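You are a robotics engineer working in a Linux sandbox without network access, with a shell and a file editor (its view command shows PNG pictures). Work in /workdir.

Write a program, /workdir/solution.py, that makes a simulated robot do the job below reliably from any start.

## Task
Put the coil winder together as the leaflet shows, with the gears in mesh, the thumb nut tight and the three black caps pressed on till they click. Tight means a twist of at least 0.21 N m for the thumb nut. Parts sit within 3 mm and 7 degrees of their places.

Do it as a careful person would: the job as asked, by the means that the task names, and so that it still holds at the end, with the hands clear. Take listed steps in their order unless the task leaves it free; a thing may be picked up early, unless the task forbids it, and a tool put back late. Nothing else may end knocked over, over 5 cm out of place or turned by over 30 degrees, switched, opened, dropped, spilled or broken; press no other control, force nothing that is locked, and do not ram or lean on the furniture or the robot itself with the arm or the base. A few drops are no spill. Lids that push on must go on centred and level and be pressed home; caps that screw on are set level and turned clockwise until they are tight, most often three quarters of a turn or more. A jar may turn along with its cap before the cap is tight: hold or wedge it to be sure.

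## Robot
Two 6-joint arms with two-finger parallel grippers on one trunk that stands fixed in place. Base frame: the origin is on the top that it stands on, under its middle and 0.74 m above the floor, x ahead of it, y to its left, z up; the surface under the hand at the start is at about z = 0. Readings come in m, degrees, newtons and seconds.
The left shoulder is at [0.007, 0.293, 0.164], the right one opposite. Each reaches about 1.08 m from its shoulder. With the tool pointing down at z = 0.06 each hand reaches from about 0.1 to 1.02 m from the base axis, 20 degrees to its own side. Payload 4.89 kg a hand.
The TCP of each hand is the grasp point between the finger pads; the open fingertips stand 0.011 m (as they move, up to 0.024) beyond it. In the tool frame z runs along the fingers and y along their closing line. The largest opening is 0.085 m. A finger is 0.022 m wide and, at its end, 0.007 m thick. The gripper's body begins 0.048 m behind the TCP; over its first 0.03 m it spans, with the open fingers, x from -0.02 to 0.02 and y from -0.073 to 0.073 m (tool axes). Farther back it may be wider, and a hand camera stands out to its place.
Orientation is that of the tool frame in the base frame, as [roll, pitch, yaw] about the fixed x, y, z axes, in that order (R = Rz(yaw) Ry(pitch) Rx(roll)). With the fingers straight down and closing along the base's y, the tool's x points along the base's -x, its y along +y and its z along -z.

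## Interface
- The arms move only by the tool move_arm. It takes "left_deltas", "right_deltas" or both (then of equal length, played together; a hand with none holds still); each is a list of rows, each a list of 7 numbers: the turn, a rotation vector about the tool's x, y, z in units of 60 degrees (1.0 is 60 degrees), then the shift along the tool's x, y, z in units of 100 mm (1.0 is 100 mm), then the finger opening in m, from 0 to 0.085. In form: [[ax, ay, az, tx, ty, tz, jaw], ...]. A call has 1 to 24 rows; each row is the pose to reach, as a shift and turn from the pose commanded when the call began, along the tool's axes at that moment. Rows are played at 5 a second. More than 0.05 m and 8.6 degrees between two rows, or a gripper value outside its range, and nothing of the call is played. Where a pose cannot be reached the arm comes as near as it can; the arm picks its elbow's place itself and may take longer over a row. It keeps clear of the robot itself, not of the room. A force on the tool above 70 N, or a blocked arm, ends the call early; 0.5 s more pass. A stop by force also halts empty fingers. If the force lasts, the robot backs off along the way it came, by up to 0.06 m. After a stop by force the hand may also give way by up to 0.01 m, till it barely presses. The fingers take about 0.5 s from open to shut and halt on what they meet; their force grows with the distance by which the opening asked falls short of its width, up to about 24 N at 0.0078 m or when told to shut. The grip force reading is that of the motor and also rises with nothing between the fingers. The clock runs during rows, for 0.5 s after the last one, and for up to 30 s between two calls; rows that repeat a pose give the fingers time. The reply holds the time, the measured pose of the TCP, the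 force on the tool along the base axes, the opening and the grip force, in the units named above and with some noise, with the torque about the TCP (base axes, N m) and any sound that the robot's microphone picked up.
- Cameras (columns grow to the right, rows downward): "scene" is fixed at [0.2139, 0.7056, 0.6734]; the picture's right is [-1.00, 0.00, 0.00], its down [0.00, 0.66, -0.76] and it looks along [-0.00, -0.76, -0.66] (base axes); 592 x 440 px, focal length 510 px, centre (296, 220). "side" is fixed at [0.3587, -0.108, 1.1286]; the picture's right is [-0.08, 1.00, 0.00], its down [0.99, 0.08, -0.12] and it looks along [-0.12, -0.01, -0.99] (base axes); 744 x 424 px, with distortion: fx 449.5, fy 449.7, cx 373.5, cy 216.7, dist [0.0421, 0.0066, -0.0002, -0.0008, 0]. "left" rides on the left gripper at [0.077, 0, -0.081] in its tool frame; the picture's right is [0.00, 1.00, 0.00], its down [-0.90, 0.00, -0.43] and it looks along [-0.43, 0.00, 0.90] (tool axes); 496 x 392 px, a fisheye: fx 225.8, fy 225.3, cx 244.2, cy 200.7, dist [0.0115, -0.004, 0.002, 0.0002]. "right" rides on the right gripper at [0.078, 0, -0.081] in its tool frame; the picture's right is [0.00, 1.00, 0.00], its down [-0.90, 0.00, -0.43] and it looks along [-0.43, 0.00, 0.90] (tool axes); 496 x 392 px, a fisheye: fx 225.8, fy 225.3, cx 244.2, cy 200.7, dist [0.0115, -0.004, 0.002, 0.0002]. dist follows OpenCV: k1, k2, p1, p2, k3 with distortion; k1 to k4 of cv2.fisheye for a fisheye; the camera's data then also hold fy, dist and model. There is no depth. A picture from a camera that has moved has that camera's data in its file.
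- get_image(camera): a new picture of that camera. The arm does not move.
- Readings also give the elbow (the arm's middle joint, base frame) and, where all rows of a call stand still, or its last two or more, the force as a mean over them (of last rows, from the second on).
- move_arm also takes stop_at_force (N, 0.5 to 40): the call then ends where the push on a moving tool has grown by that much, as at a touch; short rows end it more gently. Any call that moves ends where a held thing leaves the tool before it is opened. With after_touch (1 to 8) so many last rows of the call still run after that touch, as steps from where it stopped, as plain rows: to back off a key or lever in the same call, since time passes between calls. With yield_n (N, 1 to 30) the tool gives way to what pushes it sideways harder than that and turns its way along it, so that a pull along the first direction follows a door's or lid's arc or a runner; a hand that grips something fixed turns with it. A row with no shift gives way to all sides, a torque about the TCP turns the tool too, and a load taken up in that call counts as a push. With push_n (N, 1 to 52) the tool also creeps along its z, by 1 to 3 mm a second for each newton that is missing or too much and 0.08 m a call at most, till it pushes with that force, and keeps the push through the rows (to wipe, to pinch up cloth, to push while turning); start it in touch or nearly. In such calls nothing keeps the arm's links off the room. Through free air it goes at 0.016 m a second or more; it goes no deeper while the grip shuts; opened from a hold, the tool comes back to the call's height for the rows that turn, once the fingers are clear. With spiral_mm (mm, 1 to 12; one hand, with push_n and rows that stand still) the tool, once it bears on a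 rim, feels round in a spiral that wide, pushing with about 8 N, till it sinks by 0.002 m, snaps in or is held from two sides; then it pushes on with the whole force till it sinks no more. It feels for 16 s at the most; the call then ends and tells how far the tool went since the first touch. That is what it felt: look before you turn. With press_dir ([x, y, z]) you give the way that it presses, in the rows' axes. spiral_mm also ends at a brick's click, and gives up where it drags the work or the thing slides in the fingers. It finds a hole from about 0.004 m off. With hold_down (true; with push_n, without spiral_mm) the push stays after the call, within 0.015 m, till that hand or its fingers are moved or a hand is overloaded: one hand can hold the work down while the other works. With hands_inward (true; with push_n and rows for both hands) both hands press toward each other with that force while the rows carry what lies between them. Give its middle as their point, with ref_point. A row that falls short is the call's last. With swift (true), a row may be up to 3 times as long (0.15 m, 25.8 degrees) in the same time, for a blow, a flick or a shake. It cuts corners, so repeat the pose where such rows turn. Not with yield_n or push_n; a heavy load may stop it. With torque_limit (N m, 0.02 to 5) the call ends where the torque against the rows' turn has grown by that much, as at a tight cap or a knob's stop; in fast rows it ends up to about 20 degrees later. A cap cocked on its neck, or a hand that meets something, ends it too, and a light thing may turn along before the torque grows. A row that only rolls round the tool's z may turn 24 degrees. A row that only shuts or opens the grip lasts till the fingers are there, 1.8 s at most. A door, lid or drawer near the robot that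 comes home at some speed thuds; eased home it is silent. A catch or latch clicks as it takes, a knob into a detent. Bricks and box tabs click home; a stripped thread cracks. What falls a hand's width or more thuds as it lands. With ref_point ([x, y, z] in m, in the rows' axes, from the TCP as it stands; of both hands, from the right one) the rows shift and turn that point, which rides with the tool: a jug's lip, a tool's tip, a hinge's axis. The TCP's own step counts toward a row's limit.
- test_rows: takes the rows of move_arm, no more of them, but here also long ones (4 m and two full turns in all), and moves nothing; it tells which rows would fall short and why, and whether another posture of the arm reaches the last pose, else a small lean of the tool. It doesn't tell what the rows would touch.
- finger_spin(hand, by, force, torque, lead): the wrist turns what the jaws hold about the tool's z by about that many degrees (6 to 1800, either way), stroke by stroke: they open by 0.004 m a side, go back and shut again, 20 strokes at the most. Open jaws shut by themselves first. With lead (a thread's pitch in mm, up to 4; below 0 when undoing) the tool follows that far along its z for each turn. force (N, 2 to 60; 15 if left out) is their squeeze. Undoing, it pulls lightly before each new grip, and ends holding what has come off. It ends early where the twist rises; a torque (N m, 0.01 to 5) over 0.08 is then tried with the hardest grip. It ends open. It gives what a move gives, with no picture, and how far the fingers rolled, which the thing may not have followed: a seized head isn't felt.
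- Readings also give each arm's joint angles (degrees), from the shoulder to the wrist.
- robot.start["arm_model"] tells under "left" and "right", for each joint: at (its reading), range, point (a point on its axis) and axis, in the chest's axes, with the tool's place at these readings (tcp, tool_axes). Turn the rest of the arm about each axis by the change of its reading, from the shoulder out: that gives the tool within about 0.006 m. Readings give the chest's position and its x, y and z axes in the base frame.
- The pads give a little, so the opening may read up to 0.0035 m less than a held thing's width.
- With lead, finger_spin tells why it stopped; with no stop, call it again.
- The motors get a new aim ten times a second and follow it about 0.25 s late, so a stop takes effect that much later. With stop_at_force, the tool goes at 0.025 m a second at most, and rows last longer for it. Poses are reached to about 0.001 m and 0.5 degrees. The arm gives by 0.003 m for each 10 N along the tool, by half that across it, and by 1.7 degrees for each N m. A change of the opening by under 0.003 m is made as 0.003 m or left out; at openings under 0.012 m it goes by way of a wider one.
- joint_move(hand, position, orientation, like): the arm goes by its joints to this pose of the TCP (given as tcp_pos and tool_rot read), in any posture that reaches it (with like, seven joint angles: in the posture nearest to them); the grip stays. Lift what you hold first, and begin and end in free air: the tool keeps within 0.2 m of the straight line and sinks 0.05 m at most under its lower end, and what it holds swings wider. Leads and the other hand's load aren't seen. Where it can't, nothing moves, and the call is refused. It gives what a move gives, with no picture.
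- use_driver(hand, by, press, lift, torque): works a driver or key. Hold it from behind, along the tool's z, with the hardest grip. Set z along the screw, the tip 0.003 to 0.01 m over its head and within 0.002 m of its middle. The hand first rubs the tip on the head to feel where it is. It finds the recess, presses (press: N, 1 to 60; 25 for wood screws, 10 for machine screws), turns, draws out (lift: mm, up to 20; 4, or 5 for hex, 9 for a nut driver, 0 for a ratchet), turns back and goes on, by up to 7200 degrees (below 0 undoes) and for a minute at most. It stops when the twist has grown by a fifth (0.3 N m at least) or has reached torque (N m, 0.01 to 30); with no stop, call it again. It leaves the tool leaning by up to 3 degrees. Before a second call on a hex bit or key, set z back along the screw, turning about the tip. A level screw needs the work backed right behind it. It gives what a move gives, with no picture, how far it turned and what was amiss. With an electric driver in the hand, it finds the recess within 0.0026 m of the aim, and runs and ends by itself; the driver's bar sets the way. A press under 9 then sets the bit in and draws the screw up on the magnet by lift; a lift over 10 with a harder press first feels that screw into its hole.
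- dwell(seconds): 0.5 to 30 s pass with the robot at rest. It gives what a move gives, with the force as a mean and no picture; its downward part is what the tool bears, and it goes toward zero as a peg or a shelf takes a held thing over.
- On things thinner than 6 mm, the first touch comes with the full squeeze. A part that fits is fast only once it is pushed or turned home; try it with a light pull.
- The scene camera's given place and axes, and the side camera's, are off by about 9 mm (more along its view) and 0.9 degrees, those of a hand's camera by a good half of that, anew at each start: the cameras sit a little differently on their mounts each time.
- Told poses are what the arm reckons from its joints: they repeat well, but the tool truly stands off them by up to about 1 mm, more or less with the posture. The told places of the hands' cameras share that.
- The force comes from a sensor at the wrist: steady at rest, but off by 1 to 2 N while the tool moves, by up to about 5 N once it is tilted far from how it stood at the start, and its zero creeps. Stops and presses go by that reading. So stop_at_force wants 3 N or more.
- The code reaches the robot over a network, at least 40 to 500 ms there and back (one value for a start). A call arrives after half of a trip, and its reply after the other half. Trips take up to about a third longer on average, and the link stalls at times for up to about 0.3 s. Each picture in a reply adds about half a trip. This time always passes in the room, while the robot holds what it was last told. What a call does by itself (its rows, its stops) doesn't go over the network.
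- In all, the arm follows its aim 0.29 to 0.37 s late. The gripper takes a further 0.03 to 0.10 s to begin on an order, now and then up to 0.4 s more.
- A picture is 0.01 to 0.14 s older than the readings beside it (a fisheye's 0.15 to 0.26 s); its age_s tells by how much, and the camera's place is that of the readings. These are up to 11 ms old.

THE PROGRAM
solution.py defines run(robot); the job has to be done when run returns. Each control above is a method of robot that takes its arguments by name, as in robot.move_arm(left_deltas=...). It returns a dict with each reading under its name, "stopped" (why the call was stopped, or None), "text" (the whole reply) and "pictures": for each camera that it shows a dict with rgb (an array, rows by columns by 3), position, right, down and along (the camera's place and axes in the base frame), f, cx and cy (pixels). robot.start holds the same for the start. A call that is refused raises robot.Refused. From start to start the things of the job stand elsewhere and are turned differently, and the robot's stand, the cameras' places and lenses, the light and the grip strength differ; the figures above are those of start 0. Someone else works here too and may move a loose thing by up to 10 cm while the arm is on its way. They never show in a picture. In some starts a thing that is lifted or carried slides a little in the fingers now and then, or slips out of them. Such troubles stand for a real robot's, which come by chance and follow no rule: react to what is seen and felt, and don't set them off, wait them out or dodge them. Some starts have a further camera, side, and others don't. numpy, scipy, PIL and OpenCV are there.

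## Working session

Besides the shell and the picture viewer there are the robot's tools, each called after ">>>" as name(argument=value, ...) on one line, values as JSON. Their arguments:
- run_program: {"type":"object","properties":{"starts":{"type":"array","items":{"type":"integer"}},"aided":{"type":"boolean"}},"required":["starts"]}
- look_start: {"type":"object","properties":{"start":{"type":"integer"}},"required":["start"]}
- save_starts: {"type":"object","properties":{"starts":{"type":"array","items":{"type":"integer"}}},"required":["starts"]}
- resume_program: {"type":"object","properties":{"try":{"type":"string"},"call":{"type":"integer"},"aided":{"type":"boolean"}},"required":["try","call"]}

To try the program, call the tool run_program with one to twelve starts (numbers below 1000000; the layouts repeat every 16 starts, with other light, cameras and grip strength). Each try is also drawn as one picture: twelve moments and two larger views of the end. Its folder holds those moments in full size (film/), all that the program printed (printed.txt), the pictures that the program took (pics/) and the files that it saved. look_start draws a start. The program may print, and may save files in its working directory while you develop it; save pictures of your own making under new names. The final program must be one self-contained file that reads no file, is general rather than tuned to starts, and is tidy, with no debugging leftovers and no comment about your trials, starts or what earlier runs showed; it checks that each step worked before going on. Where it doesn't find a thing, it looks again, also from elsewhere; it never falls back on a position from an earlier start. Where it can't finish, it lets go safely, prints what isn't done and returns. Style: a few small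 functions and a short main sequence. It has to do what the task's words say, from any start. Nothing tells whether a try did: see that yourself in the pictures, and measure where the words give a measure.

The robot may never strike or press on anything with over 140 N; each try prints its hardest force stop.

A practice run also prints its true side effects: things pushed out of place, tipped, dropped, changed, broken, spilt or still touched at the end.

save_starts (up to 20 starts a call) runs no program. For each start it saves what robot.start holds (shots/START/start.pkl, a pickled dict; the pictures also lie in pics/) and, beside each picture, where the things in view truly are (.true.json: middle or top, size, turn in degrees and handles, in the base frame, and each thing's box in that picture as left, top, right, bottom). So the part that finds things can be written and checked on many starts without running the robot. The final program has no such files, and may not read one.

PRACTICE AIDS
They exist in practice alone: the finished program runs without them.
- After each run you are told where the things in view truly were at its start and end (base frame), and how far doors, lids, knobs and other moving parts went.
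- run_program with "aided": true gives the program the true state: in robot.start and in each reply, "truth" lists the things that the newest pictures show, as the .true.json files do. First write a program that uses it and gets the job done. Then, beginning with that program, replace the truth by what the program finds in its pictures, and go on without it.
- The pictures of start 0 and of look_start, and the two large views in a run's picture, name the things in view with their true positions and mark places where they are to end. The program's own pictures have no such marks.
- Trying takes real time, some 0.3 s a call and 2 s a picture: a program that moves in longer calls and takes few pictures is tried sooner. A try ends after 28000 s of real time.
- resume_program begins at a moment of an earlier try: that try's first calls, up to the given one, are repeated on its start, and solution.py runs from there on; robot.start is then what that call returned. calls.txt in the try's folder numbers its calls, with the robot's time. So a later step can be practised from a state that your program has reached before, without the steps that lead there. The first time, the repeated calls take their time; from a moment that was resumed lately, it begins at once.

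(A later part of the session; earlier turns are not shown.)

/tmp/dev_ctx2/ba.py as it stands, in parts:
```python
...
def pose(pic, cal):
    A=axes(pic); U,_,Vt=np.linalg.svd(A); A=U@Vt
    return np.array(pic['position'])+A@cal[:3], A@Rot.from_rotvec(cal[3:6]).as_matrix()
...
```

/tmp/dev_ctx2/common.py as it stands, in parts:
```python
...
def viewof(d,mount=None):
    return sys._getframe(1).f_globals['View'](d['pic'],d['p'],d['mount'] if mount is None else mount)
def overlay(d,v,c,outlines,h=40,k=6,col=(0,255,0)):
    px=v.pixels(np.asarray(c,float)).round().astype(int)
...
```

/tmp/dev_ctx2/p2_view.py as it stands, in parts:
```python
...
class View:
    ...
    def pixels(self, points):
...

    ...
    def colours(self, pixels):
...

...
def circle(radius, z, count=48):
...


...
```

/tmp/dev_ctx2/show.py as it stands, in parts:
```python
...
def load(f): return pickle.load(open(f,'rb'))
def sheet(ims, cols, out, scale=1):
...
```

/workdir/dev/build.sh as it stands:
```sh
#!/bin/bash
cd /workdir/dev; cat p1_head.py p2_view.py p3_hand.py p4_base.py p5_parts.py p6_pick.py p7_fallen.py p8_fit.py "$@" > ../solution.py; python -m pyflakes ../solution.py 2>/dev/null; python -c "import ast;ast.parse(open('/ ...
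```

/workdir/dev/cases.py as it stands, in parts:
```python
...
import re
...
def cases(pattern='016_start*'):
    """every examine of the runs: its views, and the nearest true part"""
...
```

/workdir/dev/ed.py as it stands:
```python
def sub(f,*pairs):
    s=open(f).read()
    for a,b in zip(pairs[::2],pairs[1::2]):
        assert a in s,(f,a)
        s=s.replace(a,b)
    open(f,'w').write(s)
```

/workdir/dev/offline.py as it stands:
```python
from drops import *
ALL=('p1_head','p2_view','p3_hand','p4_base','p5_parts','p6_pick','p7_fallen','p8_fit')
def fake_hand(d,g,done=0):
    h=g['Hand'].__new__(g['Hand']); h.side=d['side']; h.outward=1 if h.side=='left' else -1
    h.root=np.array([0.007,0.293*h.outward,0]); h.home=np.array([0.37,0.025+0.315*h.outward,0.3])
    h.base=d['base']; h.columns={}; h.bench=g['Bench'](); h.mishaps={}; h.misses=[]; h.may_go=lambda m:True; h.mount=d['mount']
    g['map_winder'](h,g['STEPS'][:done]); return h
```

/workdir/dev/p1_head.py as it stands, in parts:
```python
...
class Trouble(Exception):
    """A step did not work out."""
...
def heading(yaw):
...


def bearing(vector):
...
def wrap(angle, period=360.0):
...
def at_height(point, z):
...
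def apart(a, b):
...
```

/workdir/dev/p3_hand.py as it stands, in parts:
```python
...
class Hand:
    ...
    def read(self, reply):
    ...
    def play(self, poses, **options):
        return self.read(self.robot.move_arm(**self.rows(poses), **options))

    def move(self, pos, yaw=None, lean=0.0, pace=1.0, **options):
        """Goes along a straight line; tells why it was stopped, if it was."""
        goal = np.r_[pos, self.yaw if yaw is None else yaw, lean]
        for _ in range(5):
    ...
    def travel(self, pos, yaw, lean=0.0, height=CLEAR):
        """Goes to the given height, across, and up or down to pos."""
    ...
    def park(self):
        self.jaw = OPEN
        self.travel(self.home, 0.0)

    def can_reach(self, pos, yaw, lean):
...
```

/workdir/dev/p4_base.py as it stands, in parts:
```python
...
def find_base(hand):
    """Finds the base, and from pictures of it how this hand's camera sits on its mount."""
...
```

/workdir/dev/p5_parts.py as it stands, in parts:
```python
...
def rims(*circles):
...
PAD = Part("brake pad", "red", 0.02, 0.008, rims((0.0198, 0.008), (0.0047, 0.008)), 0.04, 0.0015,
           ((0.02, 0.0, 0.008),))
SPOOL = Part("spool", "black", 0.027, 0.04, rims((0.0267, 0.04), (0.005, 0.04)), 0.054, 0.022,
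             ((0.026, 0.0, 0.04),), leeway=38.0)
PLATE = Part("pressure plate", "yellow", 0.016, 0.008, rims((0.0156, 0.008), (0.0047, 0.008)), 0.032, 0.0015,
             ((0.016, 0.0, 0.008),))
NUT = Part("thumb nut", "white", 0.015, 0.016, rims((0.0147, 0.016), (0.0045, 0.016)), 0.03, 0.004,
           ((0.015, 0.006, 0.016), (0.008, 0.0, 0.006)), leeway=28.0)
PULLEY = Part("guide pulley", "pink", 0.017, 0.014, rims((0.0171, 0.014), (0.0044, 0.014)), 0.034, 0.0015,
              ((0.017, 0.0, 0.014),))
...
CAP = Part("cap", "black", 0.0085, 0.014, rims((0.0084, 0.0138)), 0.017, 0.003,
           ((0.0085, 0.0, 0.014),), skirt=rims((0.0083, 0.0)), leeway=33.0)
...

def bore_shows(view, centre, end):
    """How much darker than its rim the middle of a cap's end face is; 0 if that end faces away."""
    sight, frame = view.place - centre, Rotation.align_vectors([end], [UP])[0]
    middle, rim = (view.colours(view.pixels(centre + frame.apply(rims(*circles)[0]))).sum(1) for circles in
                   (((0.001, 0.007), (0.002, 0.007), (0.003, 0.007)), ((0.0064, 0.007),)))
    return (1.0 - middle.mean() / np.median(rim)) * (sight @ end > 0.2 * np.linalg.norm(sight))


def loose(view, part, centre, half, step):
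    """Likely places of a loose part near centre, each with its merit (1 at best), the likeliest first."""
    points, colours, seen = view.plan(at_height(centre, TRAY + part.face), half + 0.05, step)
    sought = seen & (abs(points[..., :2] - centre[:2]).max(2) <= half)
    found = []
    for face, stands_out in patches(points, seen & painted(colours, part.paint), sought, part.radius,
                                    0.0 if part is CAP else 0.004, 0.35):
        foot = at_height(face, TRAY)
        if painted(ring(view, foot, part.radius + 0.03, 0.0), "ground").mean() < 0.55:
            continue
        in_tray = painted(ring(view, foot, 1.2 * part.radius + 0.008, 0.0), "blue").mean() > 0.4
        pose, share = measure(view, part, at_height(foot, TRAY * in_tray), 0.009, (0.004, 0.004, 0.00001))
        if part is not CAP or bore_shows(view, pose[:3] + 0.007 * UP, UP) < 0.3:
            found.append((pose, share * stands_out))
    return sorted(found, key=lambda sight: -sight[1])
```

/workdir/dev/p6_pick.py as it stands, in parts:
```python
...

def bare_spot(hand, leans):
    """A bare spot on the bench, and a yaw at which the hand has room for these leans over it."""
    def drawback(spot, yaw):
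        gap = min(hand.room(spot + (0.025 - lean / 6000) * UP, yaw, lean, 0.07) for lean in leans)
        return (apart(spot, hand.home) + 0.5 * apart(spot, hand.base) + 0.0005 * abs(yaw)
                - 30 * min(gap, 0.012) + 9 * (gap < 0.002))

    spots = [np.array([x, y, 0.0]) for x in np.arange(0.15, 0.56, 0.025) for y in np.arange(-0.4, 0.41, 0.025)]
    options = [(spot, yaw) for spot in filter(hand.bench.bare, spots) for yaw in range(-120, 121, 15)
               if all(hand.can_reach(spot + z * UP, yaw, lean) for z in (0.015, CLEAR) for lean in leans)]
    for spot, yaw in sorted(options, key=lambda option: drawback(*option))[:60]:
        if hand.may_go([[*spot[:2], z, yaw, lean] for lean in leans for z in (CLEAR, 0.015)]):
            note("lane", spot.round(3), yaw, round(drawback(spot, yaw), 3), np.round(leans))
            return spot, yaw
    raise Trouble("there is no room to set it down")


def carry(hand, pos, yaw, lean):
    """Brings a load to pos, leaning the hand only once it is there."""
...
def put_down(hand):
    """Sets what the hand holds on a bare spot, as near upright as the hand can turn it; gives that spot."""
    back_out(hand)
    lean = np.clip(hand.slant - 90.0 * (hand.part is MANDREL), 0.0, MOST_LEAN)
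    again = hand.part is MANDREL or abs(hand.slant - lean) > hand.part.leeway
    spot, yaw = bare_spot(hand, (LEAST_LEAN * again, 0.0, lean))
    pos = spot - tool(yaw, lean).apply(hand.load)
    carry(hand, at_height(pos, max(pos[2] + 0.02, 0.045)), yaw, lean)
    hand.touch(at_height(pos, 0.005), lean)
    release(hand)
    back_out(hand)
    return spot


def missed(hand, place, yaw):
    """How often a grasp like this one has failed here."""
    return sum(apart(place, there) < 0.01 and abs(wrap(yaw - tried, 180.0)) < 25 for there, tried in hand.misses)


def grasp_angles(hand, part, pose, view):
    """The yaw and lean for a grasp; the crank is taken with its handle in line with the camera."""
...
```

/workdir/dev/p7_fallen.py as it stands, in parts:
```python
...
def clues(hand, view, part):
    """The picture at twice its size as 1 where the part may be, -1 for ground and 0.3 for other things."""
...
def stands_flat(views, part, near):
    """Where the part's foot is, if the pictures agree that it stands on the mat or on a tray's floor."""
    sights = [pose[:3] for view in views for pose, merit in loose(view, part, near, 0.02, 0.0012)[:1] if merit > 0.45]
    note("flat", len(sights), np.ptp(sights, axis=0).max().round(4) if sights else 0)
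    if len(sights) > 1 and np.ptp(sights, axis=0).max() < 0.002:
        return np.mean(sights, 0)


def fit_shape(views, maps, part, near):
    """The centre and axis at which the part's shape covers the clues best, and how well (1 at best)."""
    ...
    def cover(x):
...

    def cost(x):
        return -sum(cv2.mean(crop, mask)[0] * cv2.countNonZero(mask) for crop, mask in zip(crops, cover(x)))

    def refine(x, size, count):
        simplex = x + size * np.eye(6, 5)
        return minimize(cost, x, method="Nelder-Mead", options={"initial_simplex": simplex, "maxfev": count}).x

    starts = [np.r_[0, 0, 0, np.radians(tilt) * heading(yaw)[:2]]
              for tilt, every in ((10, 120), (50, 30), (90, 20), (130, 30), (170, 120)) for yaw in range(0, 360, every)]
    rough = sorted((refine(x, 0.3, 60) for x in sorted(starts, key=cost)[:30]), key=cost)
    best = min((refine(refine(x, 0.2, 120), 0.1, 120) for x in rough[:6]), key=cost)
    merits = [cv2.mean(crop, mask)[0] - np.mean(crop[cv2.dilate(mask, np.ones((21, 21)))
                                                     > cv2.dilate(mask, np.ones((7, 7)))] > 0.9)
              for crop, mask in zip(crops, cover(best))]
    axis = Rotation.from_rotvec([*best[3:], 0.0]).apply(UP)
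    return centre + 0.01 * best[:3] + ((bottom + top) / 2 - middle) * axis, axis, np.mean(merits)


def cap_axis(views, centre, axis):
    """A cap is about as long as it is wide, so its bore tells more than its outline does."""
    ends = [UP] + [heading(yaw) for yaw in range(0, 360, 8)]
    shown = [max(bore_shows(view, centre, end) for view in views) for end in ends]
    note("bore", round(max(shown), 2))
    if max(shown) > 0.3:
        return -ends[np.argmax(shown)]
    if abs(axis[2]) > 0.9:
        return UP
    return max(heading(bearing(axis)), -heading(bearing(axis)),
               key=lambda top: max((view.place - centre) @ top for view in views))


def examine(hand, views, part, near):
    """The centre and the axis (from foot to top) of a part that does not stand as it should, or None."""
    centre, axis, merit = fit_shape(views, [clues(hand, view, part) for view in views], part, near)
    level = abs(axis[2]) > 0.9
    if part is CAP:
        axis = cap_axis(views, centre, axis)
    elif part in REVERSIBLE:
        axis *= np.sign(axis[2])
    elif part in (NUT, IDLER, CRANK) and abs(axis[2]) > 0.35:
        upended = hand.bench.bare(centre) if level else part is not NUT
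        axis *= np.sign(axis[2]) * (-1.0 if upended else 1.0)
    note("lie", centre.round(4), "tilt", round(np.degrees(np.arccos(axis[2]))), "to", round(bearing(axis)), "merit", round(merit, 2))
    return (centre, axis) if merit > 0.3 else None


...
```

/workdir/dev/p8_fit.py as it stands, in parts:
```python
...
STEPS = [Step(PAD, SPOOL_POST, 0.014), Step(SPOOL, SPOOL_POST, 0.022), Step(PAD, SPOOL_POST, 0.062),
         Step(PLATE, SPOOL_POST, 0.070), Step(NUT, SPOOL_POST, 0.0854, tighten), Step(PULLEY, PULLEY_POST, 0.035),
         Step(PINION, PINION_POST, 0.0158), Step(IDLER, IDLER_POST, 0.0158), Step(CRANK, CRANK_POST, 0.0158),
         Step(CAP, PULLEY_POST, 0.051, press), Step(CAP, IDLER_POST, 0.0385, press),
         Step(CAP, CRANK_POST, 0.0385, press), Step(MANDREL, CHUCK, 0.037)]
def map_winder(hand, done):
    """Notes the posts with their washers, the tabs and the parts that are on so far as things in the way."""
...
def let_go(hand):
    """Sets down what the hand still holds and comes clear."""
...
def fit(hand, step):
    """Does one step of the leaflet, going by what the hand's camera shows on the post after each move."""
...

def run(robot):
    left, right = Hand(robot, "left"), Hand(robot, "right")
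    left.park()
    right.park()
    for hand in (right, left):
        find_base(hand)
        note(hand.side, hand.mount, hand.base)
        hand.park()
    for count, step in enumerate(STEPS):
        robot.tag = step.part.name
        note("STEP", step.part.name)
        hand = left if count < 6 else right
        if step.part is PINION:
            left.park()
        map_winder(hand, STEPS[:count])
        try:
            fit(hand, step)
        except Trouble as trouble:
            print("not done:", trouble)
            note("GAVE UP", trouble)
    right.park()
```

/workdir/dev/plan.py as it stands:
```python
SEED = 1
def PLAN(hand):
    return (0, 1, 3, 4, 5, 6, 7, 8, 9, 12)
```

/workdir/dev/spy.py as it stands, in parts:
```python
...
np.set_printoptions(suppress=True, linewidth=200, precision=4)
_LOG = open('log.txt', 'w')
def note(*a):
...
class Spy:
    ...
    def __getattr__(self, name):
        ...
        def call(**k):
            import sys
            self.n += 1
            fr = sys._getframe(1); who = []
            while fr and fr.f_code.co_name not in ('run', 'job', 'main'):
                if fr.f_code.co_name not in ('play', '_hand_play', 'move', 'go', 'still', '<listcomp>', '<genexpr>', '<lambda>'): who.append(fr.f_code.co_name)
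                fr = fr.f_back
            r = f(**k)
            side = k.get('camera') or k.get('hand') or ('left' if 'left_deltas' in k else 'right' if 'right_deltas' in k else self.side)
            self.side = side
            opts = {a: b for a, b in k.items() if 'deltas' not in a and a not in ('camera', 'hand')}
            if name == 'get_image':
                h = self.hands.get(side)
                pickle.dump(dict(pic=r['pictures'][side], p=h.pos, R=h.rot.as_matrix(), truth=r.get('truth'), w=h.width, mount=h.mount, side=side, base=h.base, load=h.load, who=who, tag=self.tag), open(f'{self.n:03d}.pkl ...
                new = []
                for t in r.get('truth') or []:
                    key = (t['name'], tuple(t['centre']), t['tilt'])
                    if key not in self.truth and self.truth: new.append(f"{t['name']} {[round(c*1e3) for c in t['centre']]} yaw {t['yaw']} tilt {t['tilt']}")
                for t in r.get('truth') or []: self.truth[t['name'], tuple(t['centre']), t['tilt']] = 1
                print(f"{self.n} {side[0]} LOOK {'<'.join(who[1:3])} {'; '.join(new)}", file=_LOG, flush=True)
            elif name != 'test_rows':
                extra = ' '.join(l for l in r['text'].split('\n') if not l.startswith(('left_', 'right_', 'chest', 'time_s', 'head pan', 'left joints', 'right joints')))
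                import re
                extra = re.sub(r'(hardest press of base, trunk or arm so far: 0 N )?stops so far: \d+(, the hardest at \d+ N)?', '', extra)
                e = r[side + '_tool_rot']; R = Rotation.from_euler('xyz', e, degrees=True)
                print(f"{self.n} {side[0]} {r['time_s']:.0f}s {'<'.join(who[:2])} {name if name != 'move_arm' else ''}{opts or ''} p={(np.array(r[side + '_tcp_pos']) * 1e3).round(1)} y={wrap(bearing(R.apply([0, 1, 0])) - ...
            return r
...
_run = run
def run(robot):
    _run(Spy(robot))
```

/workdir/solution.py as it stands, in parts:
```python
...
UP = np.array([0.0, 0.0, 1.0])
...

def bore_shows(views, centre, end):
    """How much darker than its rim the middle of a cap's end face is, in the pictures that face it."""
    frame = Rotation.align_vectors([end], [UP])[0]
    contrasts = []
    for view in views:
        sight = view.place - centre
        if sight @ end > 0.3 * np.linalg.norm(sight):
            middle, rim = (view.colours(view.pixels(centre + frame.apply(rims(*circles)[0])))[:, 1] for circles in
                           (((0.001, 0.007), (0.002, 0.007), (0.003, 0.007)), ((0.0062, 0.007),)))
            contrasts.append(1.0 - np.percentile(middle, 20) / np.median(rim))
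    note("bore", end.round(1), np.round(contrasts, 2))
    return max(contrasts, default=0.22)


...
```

```bash
cd /workdir/dev; sed -i 's/np.ptp(sights, axis=0).max() < 0.002:/np.ptp(sights, axis=0).max() < 0.0036:/' p7_fallen.py; cat > t30.py <<'EOF'
from cases import *
use(*ALL)
def note(*a): pass
want={'016_start10':(3150,3188,3256,3388,3672,3853,3887),'016_start12':(1845,1877),'016_start7':(1756,1789,1822,2071,2141,3528,3566)}
if not os.path.exists('/tmp/caps.pkl'):
    out=[]
    for C in cases():
        if C['n'] in want.get(C['run'],()):
            ds=[load(f) for f in C['files']]; views=[viewof(d) for d in ds]; h=fake_hand(ds[0],globals(),C['k'])
            out.append((C,ds,fit_shape(views,[clues(h,v,CAP) for v in views],CAP,C['c'])))
    pickle.dump(out,open('/tmp/caps.pkl','wb'))
rows=[]
for C,ds,(c,a,m) in load('/tmp/caps.pkl'):
    views=[viewof(d) for d in ds]; ax=cap_axis(views,c,a); F=Rotation.align_vectors([-ax],[UP])[0]; ims=[]
    for d,v in zip(ds,views):
        d=dict(d,pic=dict(rgb=np.clip(d['pic']['rgb']*2.2,0,255).astype(np.uint8)))
        ims.append(overlay(d,v,c,[c+F.apply(circle(0.004,0.007,10)[0])],h=18,k=4,col=(255,0,0)))
    rows.append(np.hstack(ims)); print(C['n'],round(bearing(ax)),round(bearing(a)),round(a[2],1),end='; ')
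sheet(rows,2,'/workdir/v/a.png')
EOF
python t30.py
```

```text
3150 -36 -9 0.1; 3188 44 -110 0.1; 3256 -12 43 1.0; 3388 108 97 -0.0; 3672 -156 -168 0.1; 3853 -28 -1 0.0; 3887 -44 -16 0.1; 1845 116 107 -0.0; 1877 -28 121 -0.0; 1756 -164 -177 0.1; 1789 52 23 -1.0; 1822 -60 100 -0.2; 2071 -28 -1 -0.0; 2141 148 -63 0.1; 3528 -28 -9 0.0; 3566 -68 -77 0.2; 
```

View /workdir/v/a.png

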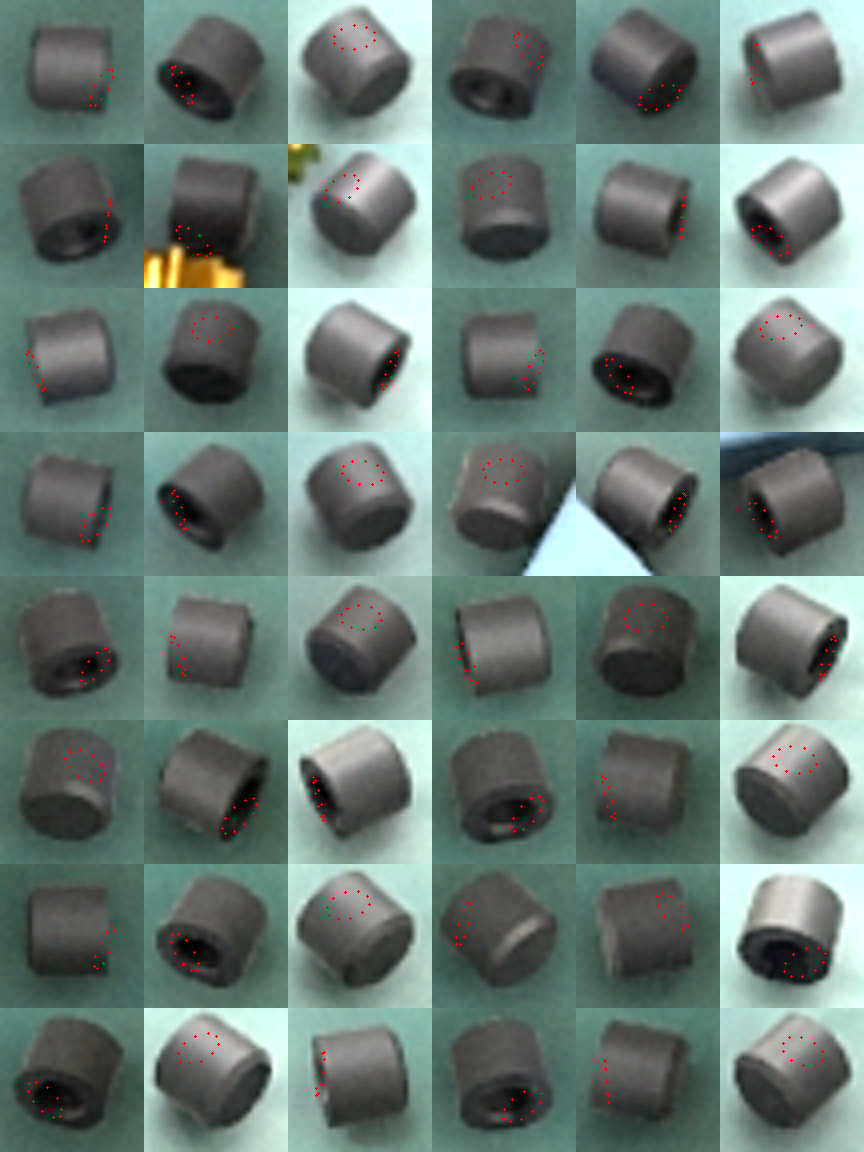

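```bash
cd /workdir/dev; python - <<'EOF'
from ed import sub
s=open('p5_parts.py').read()
a=s.index('def bore_shows'); b=s.index('def loose')
s=s[:a]+'''def bore_shows(views, centre, end):
    """Above 0 if this end of a cap has a dark bore, below 0 if it is plain, 0 if no picture shows it."""
    frame, darkness = Rotation.align_vectors([end], [UP])[0], []
    for view in views:
        if (view.place - centre) @ end > 0.3 * np.linalg.norm(view.place - centre):
            middle, rim = (view.colours(view.pixels(centre + frame.apply(rims(*circles)[0]))).sum(1) for circles in
                           (((0.001, 0.007), (0.002, 0.007), (0.003, 0.007)), ((0.0062, 0.007),)))
            darkness.append(0.62 - np.percentile(middle, 20) / np.median(rim))
    return max(darkness, default=0.0)


'''+s[b:]
s=s.replace('bore_shows(view, pose[:3] + 0.007 * UP, UP) < 0.3','bore_shows([view], pose[:3] + 0.007 * UP, UP) <= 0')
open('p5_parts.py','w').write(s)
s=open('p7_fallen.py').read()
a=s.index('def cap_axis'); b=s.index('def examine')
s=s[:a]+'''def cap_axis(views, centre, axis):
    """A fallen cap lies on its side or on its top; its foot is the end with the bore."""
    along = heading(bearing(axis))
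    upward, forward, backward = (bore_shows(views, centre, end) for end in (UP, along, -along))
    note("bore", np.round([upward, forward, backward], 2))
    return -UP if upward > 0.3 else along if backward > forward else -along


'''+s[b:]
open('p7_fallen.py','w').write(s)
sub('p7_fallen.py','''    starts = [np.r_[0, 0, 0, np.radians(tilt) * heading(yaw)[:2]]
              for tilt, every in ((10, 120), (50, 30), (90, 20), (130, 30), (170, 120)) for yaw in range(0, 360, every)]
''','''    tilts = [(90, 20)] if part is CAP else [(10, 120), (50, 30), (90, 20), (130, 30), (170, 120)]
    starts = [np.r_[0, 0, 0, np.radians(tilt) * heading(yaw)[:2]] for tilt, gap in tilts for yaw in range(0, 360, gap)]
''','''        return -sum(cv2.mean(crop, mask)[0] * cv2.countNonZero(mask) for crop, mask in zip(crops, cover(x)))
''','''        awry = abs(np.hypot(*x[3:]) - np.pi / 2) if part is CAP else 0.0
        return 2000 * awry - sum(cv2.mean(crop, mask)[0] * cv2.countNonZero(mask)
                                 for crop, mask in zip(crops, cover(x)))
''')
sub('p3_hand.py','''        return self.read(self.robot.move_arm(**self.rows(poses), **options))
''','''        try:
            return self.read(self.robot.move_arm(**self.rows(poses), **options))
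        except self.robot.Refused as refusal:
            raise Trouble(refusal) from refusal
''','''        self.travel(self.home, 0.0)
''','''        if np.linalg.norm(self.pos - self.home) > 0.01:
            self.travel(self.home, 0.0)
''')
sub('p6_pick.py','''def missed(hand, place, yaw):
    """How often a grasp like this one has failed here."""
    return sum(apart(place, there) < 0.01 and abs(wrap(yaw - tried, 180.0)) < 25 for there, tried in hand.misses)


''','','''def bare_spot(''','''def missed(hand, place, yaw, radius=0.01):
    """How often a move like this one has failed here."""
    return sum(apart(place, there) < radius and abs(wrap(yaw - tried, 180.0)) < 25 for there, tried in hand.misses)


def bare_spot(''','''                - 30 * min(gap, 0.012) + 9 * (gap < 0.002))''','''                - 30 * min(gap, 0.012) + 9 * (gap < 0.002) + missed(hand, spot, yaw, 0.1))''',
'''    carry(hand, at_height(pos, max(pos[2] + 0.02, 0.045)), yaw, lean)
''','''    hand.misses.append((spot, yaw))
    carry(hand, at_height(pos, max(pos[2] + 0.02, 0.045)), yaw, lean)
    hand.misses.pop()
''')
s=open('p8_fit.py').read()
a=s.index('def run(robot)')
s=s[:a]+'''def withdraw(hand):
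    try:
        if hand.part or hand.pos[2] < 0.1:
            let_go(hand)
        hand.park()
    except (Trouble, hand.robot.Refused) as trouble:
        print(f"the {hand.side} hand could not be parked: {trouble}")


def run(robot):
    left, right = Hand(robot, "left"), Hand(robot, "right")
    done = []
    try:
        for hand, other in ((right, left), (left, right)):
            other.park()
            find_base(hand)
        for step in STEPS:
            robot.tag = step.part.name
            note("STEP", step.part.name)
            hand, other = (left, right) if step.part in (PAD, SPOOL, PLATE, NUT, PULLEY) else (right, left)
            other.park()
            map_winder(hand, done)
            fit(hand, step)
            done.append(step)
    except (Trouble, robot.Refused) as trouble:
        print(f"{trouble}; not done:", ", ".join(step.part.name for step in STEPS[len(done):]))
        note("GAVE UP", trouble)
    withdraw(left)
    withdraw(right)
'''
open('p8_fit.py','w').write(s)
sub('spy.py','''            self.n += 1
''','''            self.n += 1
            if self.n > BUDGET: raise SystemExit('budget')
''',"_LOG = open","BUDGET = 1500\n_LOG = open",'''    _run(Spy(robot))''','''    try: _run(Spy(robot))
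    except SystemExit: print('BUDGET')''')
EOF
rm /tmp/caps.pkl; sed -i "s/def note(\*a): pass/def note(*a): print(a[1],end=' ')/" t30.py; python t30.py
```

```text
[-0.28  0.03 -0.19] 3150 -4 176 -0.0; [-0.47  0.04 -0.37] 3188 73 -107 0.0; [-0.46 -0.25 -0.07] 3256 104 104 -0.0; [-0.44  0.32 -0.1 ] 3388 97 -83 -0.0; [-0.25  0.39 -0.05] 3672 -172 8 -0.0; [-0.26 -0.11  0.17] 3853 -1 -1 0.0; [-0.32  0.06 -0.18] 3887 -11 169 -0.0; [-0.35 -0.3   0.45] 1845 108 108 0.0; [-0.41  0.14 -0.11] 1877 -59 121 0.0; [-0.26 -0.3   0.22] 1756 -179 -179 0.0; [-0.16  0.39 -0.35] 1789 71 -109 -0.0; [-0.26 -0.15  0.17] 1822 -85 -85 -0.0; [-0.31  0.34 -0.13] 2071 -2 178 0.0; [-0.36  0.2  -0.21] 2141 117 -63 0.0; [-0.41 -0.1   0.32] 3528 -9 -9 0.0; [-0.33 -0.18  0.26] 3566 -87 -87 -0.0; 
```

View /workdir/v/a.png

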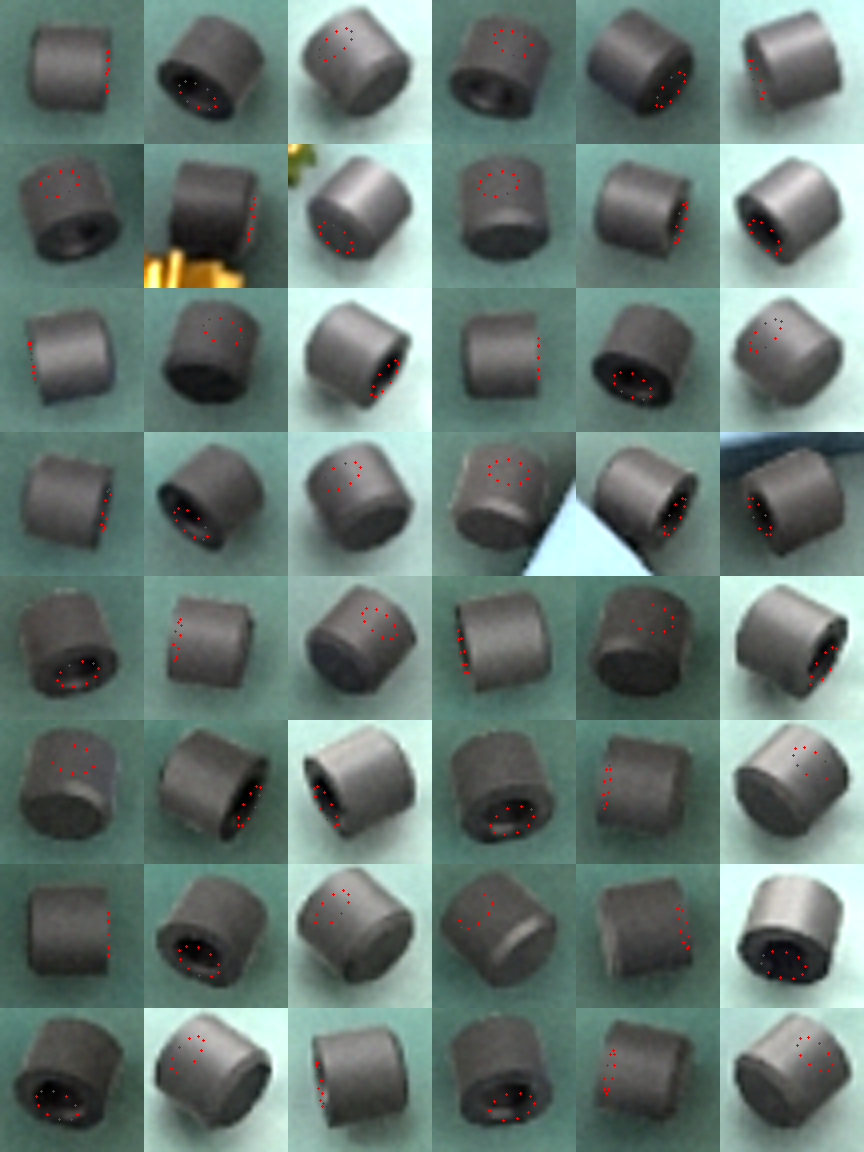

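```bash
cd /workdir/dev; ls; cat build.sh; wc -l p*.py spy.py slip.py plan.py; cat p1_head.py p2_view.py
```

```text
ba.py
ba2.py
ba3.py
build.sh
cal0.pkl
cal7.pkl
cases.py
common.py
drops.py
e1.py
e2.py
e3.py
e4.py
e5.py
e6.py
e7.py
e8.py
e9.py
ed.py
geo.py
kin.py
lib0.py
lib1.py
lie.py
nn.py
notes.sh
offline.py
old3
p1_head.py
p2_view.py
p3_hand.py
p4_base.py
p5_parts.py
p6_pick.py
p7_fallen.py
p8_fit.py
plan.py
prof.py
show.py
show.sh
slip.py
spy.py
t1.py
t10.py
t11.py
t12.py
t13.py
t14.py
t15.py
t16.py
t17.py
t18.py
t19.py
t2.py
t20.py
t21.py
t22.py
t23.py
t24.py
t25.py
t26.py
t27.py
t28.py
t29.py
t3.py
t30.py
t4.py
t5.py
t6.py
t7.py
t8.py
t9.py
walls.py
#!/bin/bash
cd /workdir/dev; cat p1_head.py p2_view.py p3_hand.py p4_base.py p5_parts.py p6_pick.py p7_fallen.py p8_fit.py "$@" > ../solution.py; python -m pyflakes ../solution.py 2>/dev/null; python -c "import ast;ast.parse(open('/workdir/solution.py').read())"
   43 p1_head.py
  129 p2_view.py
  161 p3_hand.py
   64 p4_base.py
  174 p5_parts.py
  212 p6_pick.py
  214 p7_fallen.py
  195 p8_fit.py
    3 plan.py
   24 prof.py
   63 spy.py
   21 slip.py
    3 plan.py
 1306 total
"""Assembles the coil winder in the order of its leaflet. Lengths in metres, angles in degrees."""
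from dataclasses import dataclass
from functools import partial
from itertools import chain, islice, product

import cv2
import numpy as np
from scipy.ndimage import map_coordinates
from scipy.optimize import least_squares, minimize
from scipy.spatial.transform import Rotation

UP = np.array([0.0, 0.0, 1.0])
OPEN = 0.085
CLEAR = 0.135                     # height of the TCP at which an empty hand clears all the work


class Trouble(Exception):
    """A step did not work out."""


def turn(yaw):
    return Rotation.from_euler("z", yaw, degrees=True)


def heading(yaw):
    return np.array([np.cos(np.radians(yaw)), np.sin(np.radians(yaw)), 0.0])


def bearing(vector):
    return np.degrees(np.arctan2(vector[1], vector[0]))


def wrap(angle, period=360.0):
    return (angle + period / 2) % period - period / 2


def at_height(point, z):
    return np.array([point[0], point[1], z])


def apart(a, b):
    return np.hypot(a[0] - b[0], a[1] - b[1])



# ---------------------------------------------------------------- pictures

LENS = np.array([0.0, -0.0346, -0.1062])      # the lens as seen from the TCP, along the camera's axes


class View:
    """A picture of a hand's fisheye camera, whose place follows from the TCP and the camera's mount."""

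    def __init__(self, picture, tcp, mount):
        self.rgb = picture["rgb"].astype(np.float32)
        self.focal = np.array([picture["f"], picture["fy"]])
        self.middle = np.array([picture["cx"], picture["cy"]])
        self.bend = np.r_[np.asarray(picture["dist"])[::-1], 1.0]
        self.tcp = tcp
        self.told_axes = Rotation.from_matrix(np.array([picture[k] for k in ("right", "down", "along")]).T)
        self.remount(mount)

    def remount(self, mount):
        self.place = self.tcp + self.told_axes.apply(LENS + mount[:3])
        self.axes = (self.told_axes * Rotation.from_rotvec(mount[3:6])).as_matrix()

    def pixels(self, points):
        q = (points - self.place) @ self.axes
        across = np.hypot(q[..., 0], q[..., 1]) + 1e-12
        angle = np.arctan2(across, q[..., 2])
        return self.middle + self.focal * q[..., :2] * (angle * np.polyval(self.bend, angle ** 2) / across)[..., None]

    def free(self, pixels):
        """Which pixels lie in the picture, clear of the open gripper."""
        x, y = np.moveaxis((pixels - self.middle) / self.focal, -1, 0)
        return (np.hypot(x, y) < 1.03) & (pixels[..., 1] > 4) & ((y < 0.08) | ((abs(x) < 0.26) & (y < 0.55)))

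    def colours(self, pixels):
        where = [pixels[..., 1], pixels[..., 0]]
        return np.stack([map_coordinates(self.rgb[..., c], where, order=1, mode="nearest") for c in range(3)], -1)

    def plan(self, centre, half, step):
        """The level plane through centre as seen from above: its points, colours and what is in sight."""
        ticks = np.arange(-round(half / step), round(half / step) + 1) * step
        points = centre + np.stack([*np.meshgrid(ticks, ticks), np.zeros((len(ticks),) * 2)], -1)
        pixels = self.pixels(points)
        return points, self.colours(pixels), self.free(pixels)

    def edges(self, points, tangents, reach):
        """The sharpest change of colour within reach pixels across each point of an outline."""
        start = self.pixels(points)
        along = self.pixels(points + 1e-4 * tangents) - start
        normals = along[:, ::-1] * [1, -1] / np.linalg.norm(along, axis=1)[:, None]
        steps = np.arange(-reach - 1.0, reach + 1.01, 0.25)
        line = self.colours(start[:, None] + steps[:, None] * normals[:, None])
        change = np.linalg.norm(line[:, 6:] - line[:, :-6], axis=2)
        steps = steps[3:-3]
        best = np.clip(change.argmax(1), 1, len(steps) - 2)
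        before, peak, after = (change[np.arange(len(best)), best + k] for k in (-1, 0, 1))
        shift = steps[best] + 0.125 * (before - after) / np.minimum(before - 2 * peak + after, -1e-6)
        found = (peak > 7) & (peak >= np.maximum(before, after)) & self.free(start)
        return start + shift[:, None] * normals, normals, found

    def misfit(self, points, edges):
        pixels, normals, found = edges
        return ((self.pixels(points) - pixels) * normals).sum(1)[found]


def circle(radius, z, count=48):
    angles = np.arange(count) * 2 * np.pi / count
    out = np.stack([np.cos(angles), np.sin(angles), 0 * angles], 1)
    return radius * out + z * UP, np.cross(UP, out)


def line(a, b, z, count):
    a, b = at_height(a, z), at_height(b, z)
    return np.linspace(a, b, count), np.tile((b - a) / np.linalg.norm(b - a), (count, 1))


def joined(outlines):
    return tuple(np.concatenate(parts) for parts in zip(*outlines))


def placed(outline, pose):
    """An outline (points and tangents) put at a pose: x, y, z and yaw."""
    return turn(pose[3]).apply(outline[0]) + pose[:3], turn(pose[3]).apply(outline[1])


def edge_field(colours, seen, blur):
    """The direction of the edge at each point as a complex number of twice its angle; near 0 without an edge."""
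    smooth = cv2.GaussianBlur(colours, (0, 0), blur)
    slope = cv2.Sobel(smooth, cv2.CV_32F, 1, 0) + 1j * cv2.Sobel(smooth, cv2.CV_32F, 0, 1)
    field = (slope ** 2).sum(2)
    return seen * field / (abs(field) + (40.0 / blur) ** 2)


def outline_match(field, outline, step):
    """How well an outline, put down at each point of a plan, lies along the edges there (1 at best)."""
    points, tangents = outline
    cells = np.round(points[:, :2] / step).astype(int)
    half = abs(cells).max()
    kernel = np.zeros((2 * half + 1,) * 2, complex)
    np.add.at(kernel, (cells[:, 1] + half, cells[:, 0] + half), -(tangents[:, 0] + 1j * tangents[:, 1]) ** 2)
    return sum(cv2.filter2D(part(field).astype(np.float32), -1, part(kernel).astype(np.float32),
                            borderType=cv2.BORDER_CONSTANT) for part in (np.real, np.imag)) / len(points)


def search(view, outline, foot, half, yaws, step):
    """The pose near foot at which an outline lies best along the edges of a picture."""
    level = foot + np.median(outline[0][:, 2]) * UP
    points, colours, seen = view.plan(level, half + 1.5 * abs(outline[0][:, :2]).max(), step)
    field = edge_field(colours, seen, 1.5)
    near = abs(points - level).max(2) <= half
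    scores = []
    for yaw in yaws:
        marks, tangents = placed(outline, np.r_[foot, yaw])
        rays = marks - view.place
        marks = view.place + rays * (level[2] - view.place[2]) / rays[:, 2:]
        scores.append(np.where(near, outline_match(field, (marks - level, tangents), step), -1.0))
    which, row, column = np.unravel_index(np.argmax(scores), np.shape(scores))
    return np.r_[points[row, column, :2], foot[2], yaws[which]]


def settle(view, outline, pose, reaches, doubt):
    """Slides an outline onto the edges near it, by about doubt; gives its pose, the edges and the share that fits."""
    shift = np.zeros(4)
    for reach in reaches:
        edges = view.edges(*placed(outline, pose + shift * doubt), reach)
        shift = least_squares(lambda s: np.r_[view.misfit(placed(outline, pose + s * doubt)[0], edges), 0.5 * s],
                              shift, loss="cauchy", f_scale=reach / 6, max_nfev=12).x
    pose = pose + shift * doubt
    return pose, edges, np.sum(abs(view.misfit(placed(outline, pose)[0], edges)) < 0.8) / len(outline[0])
```

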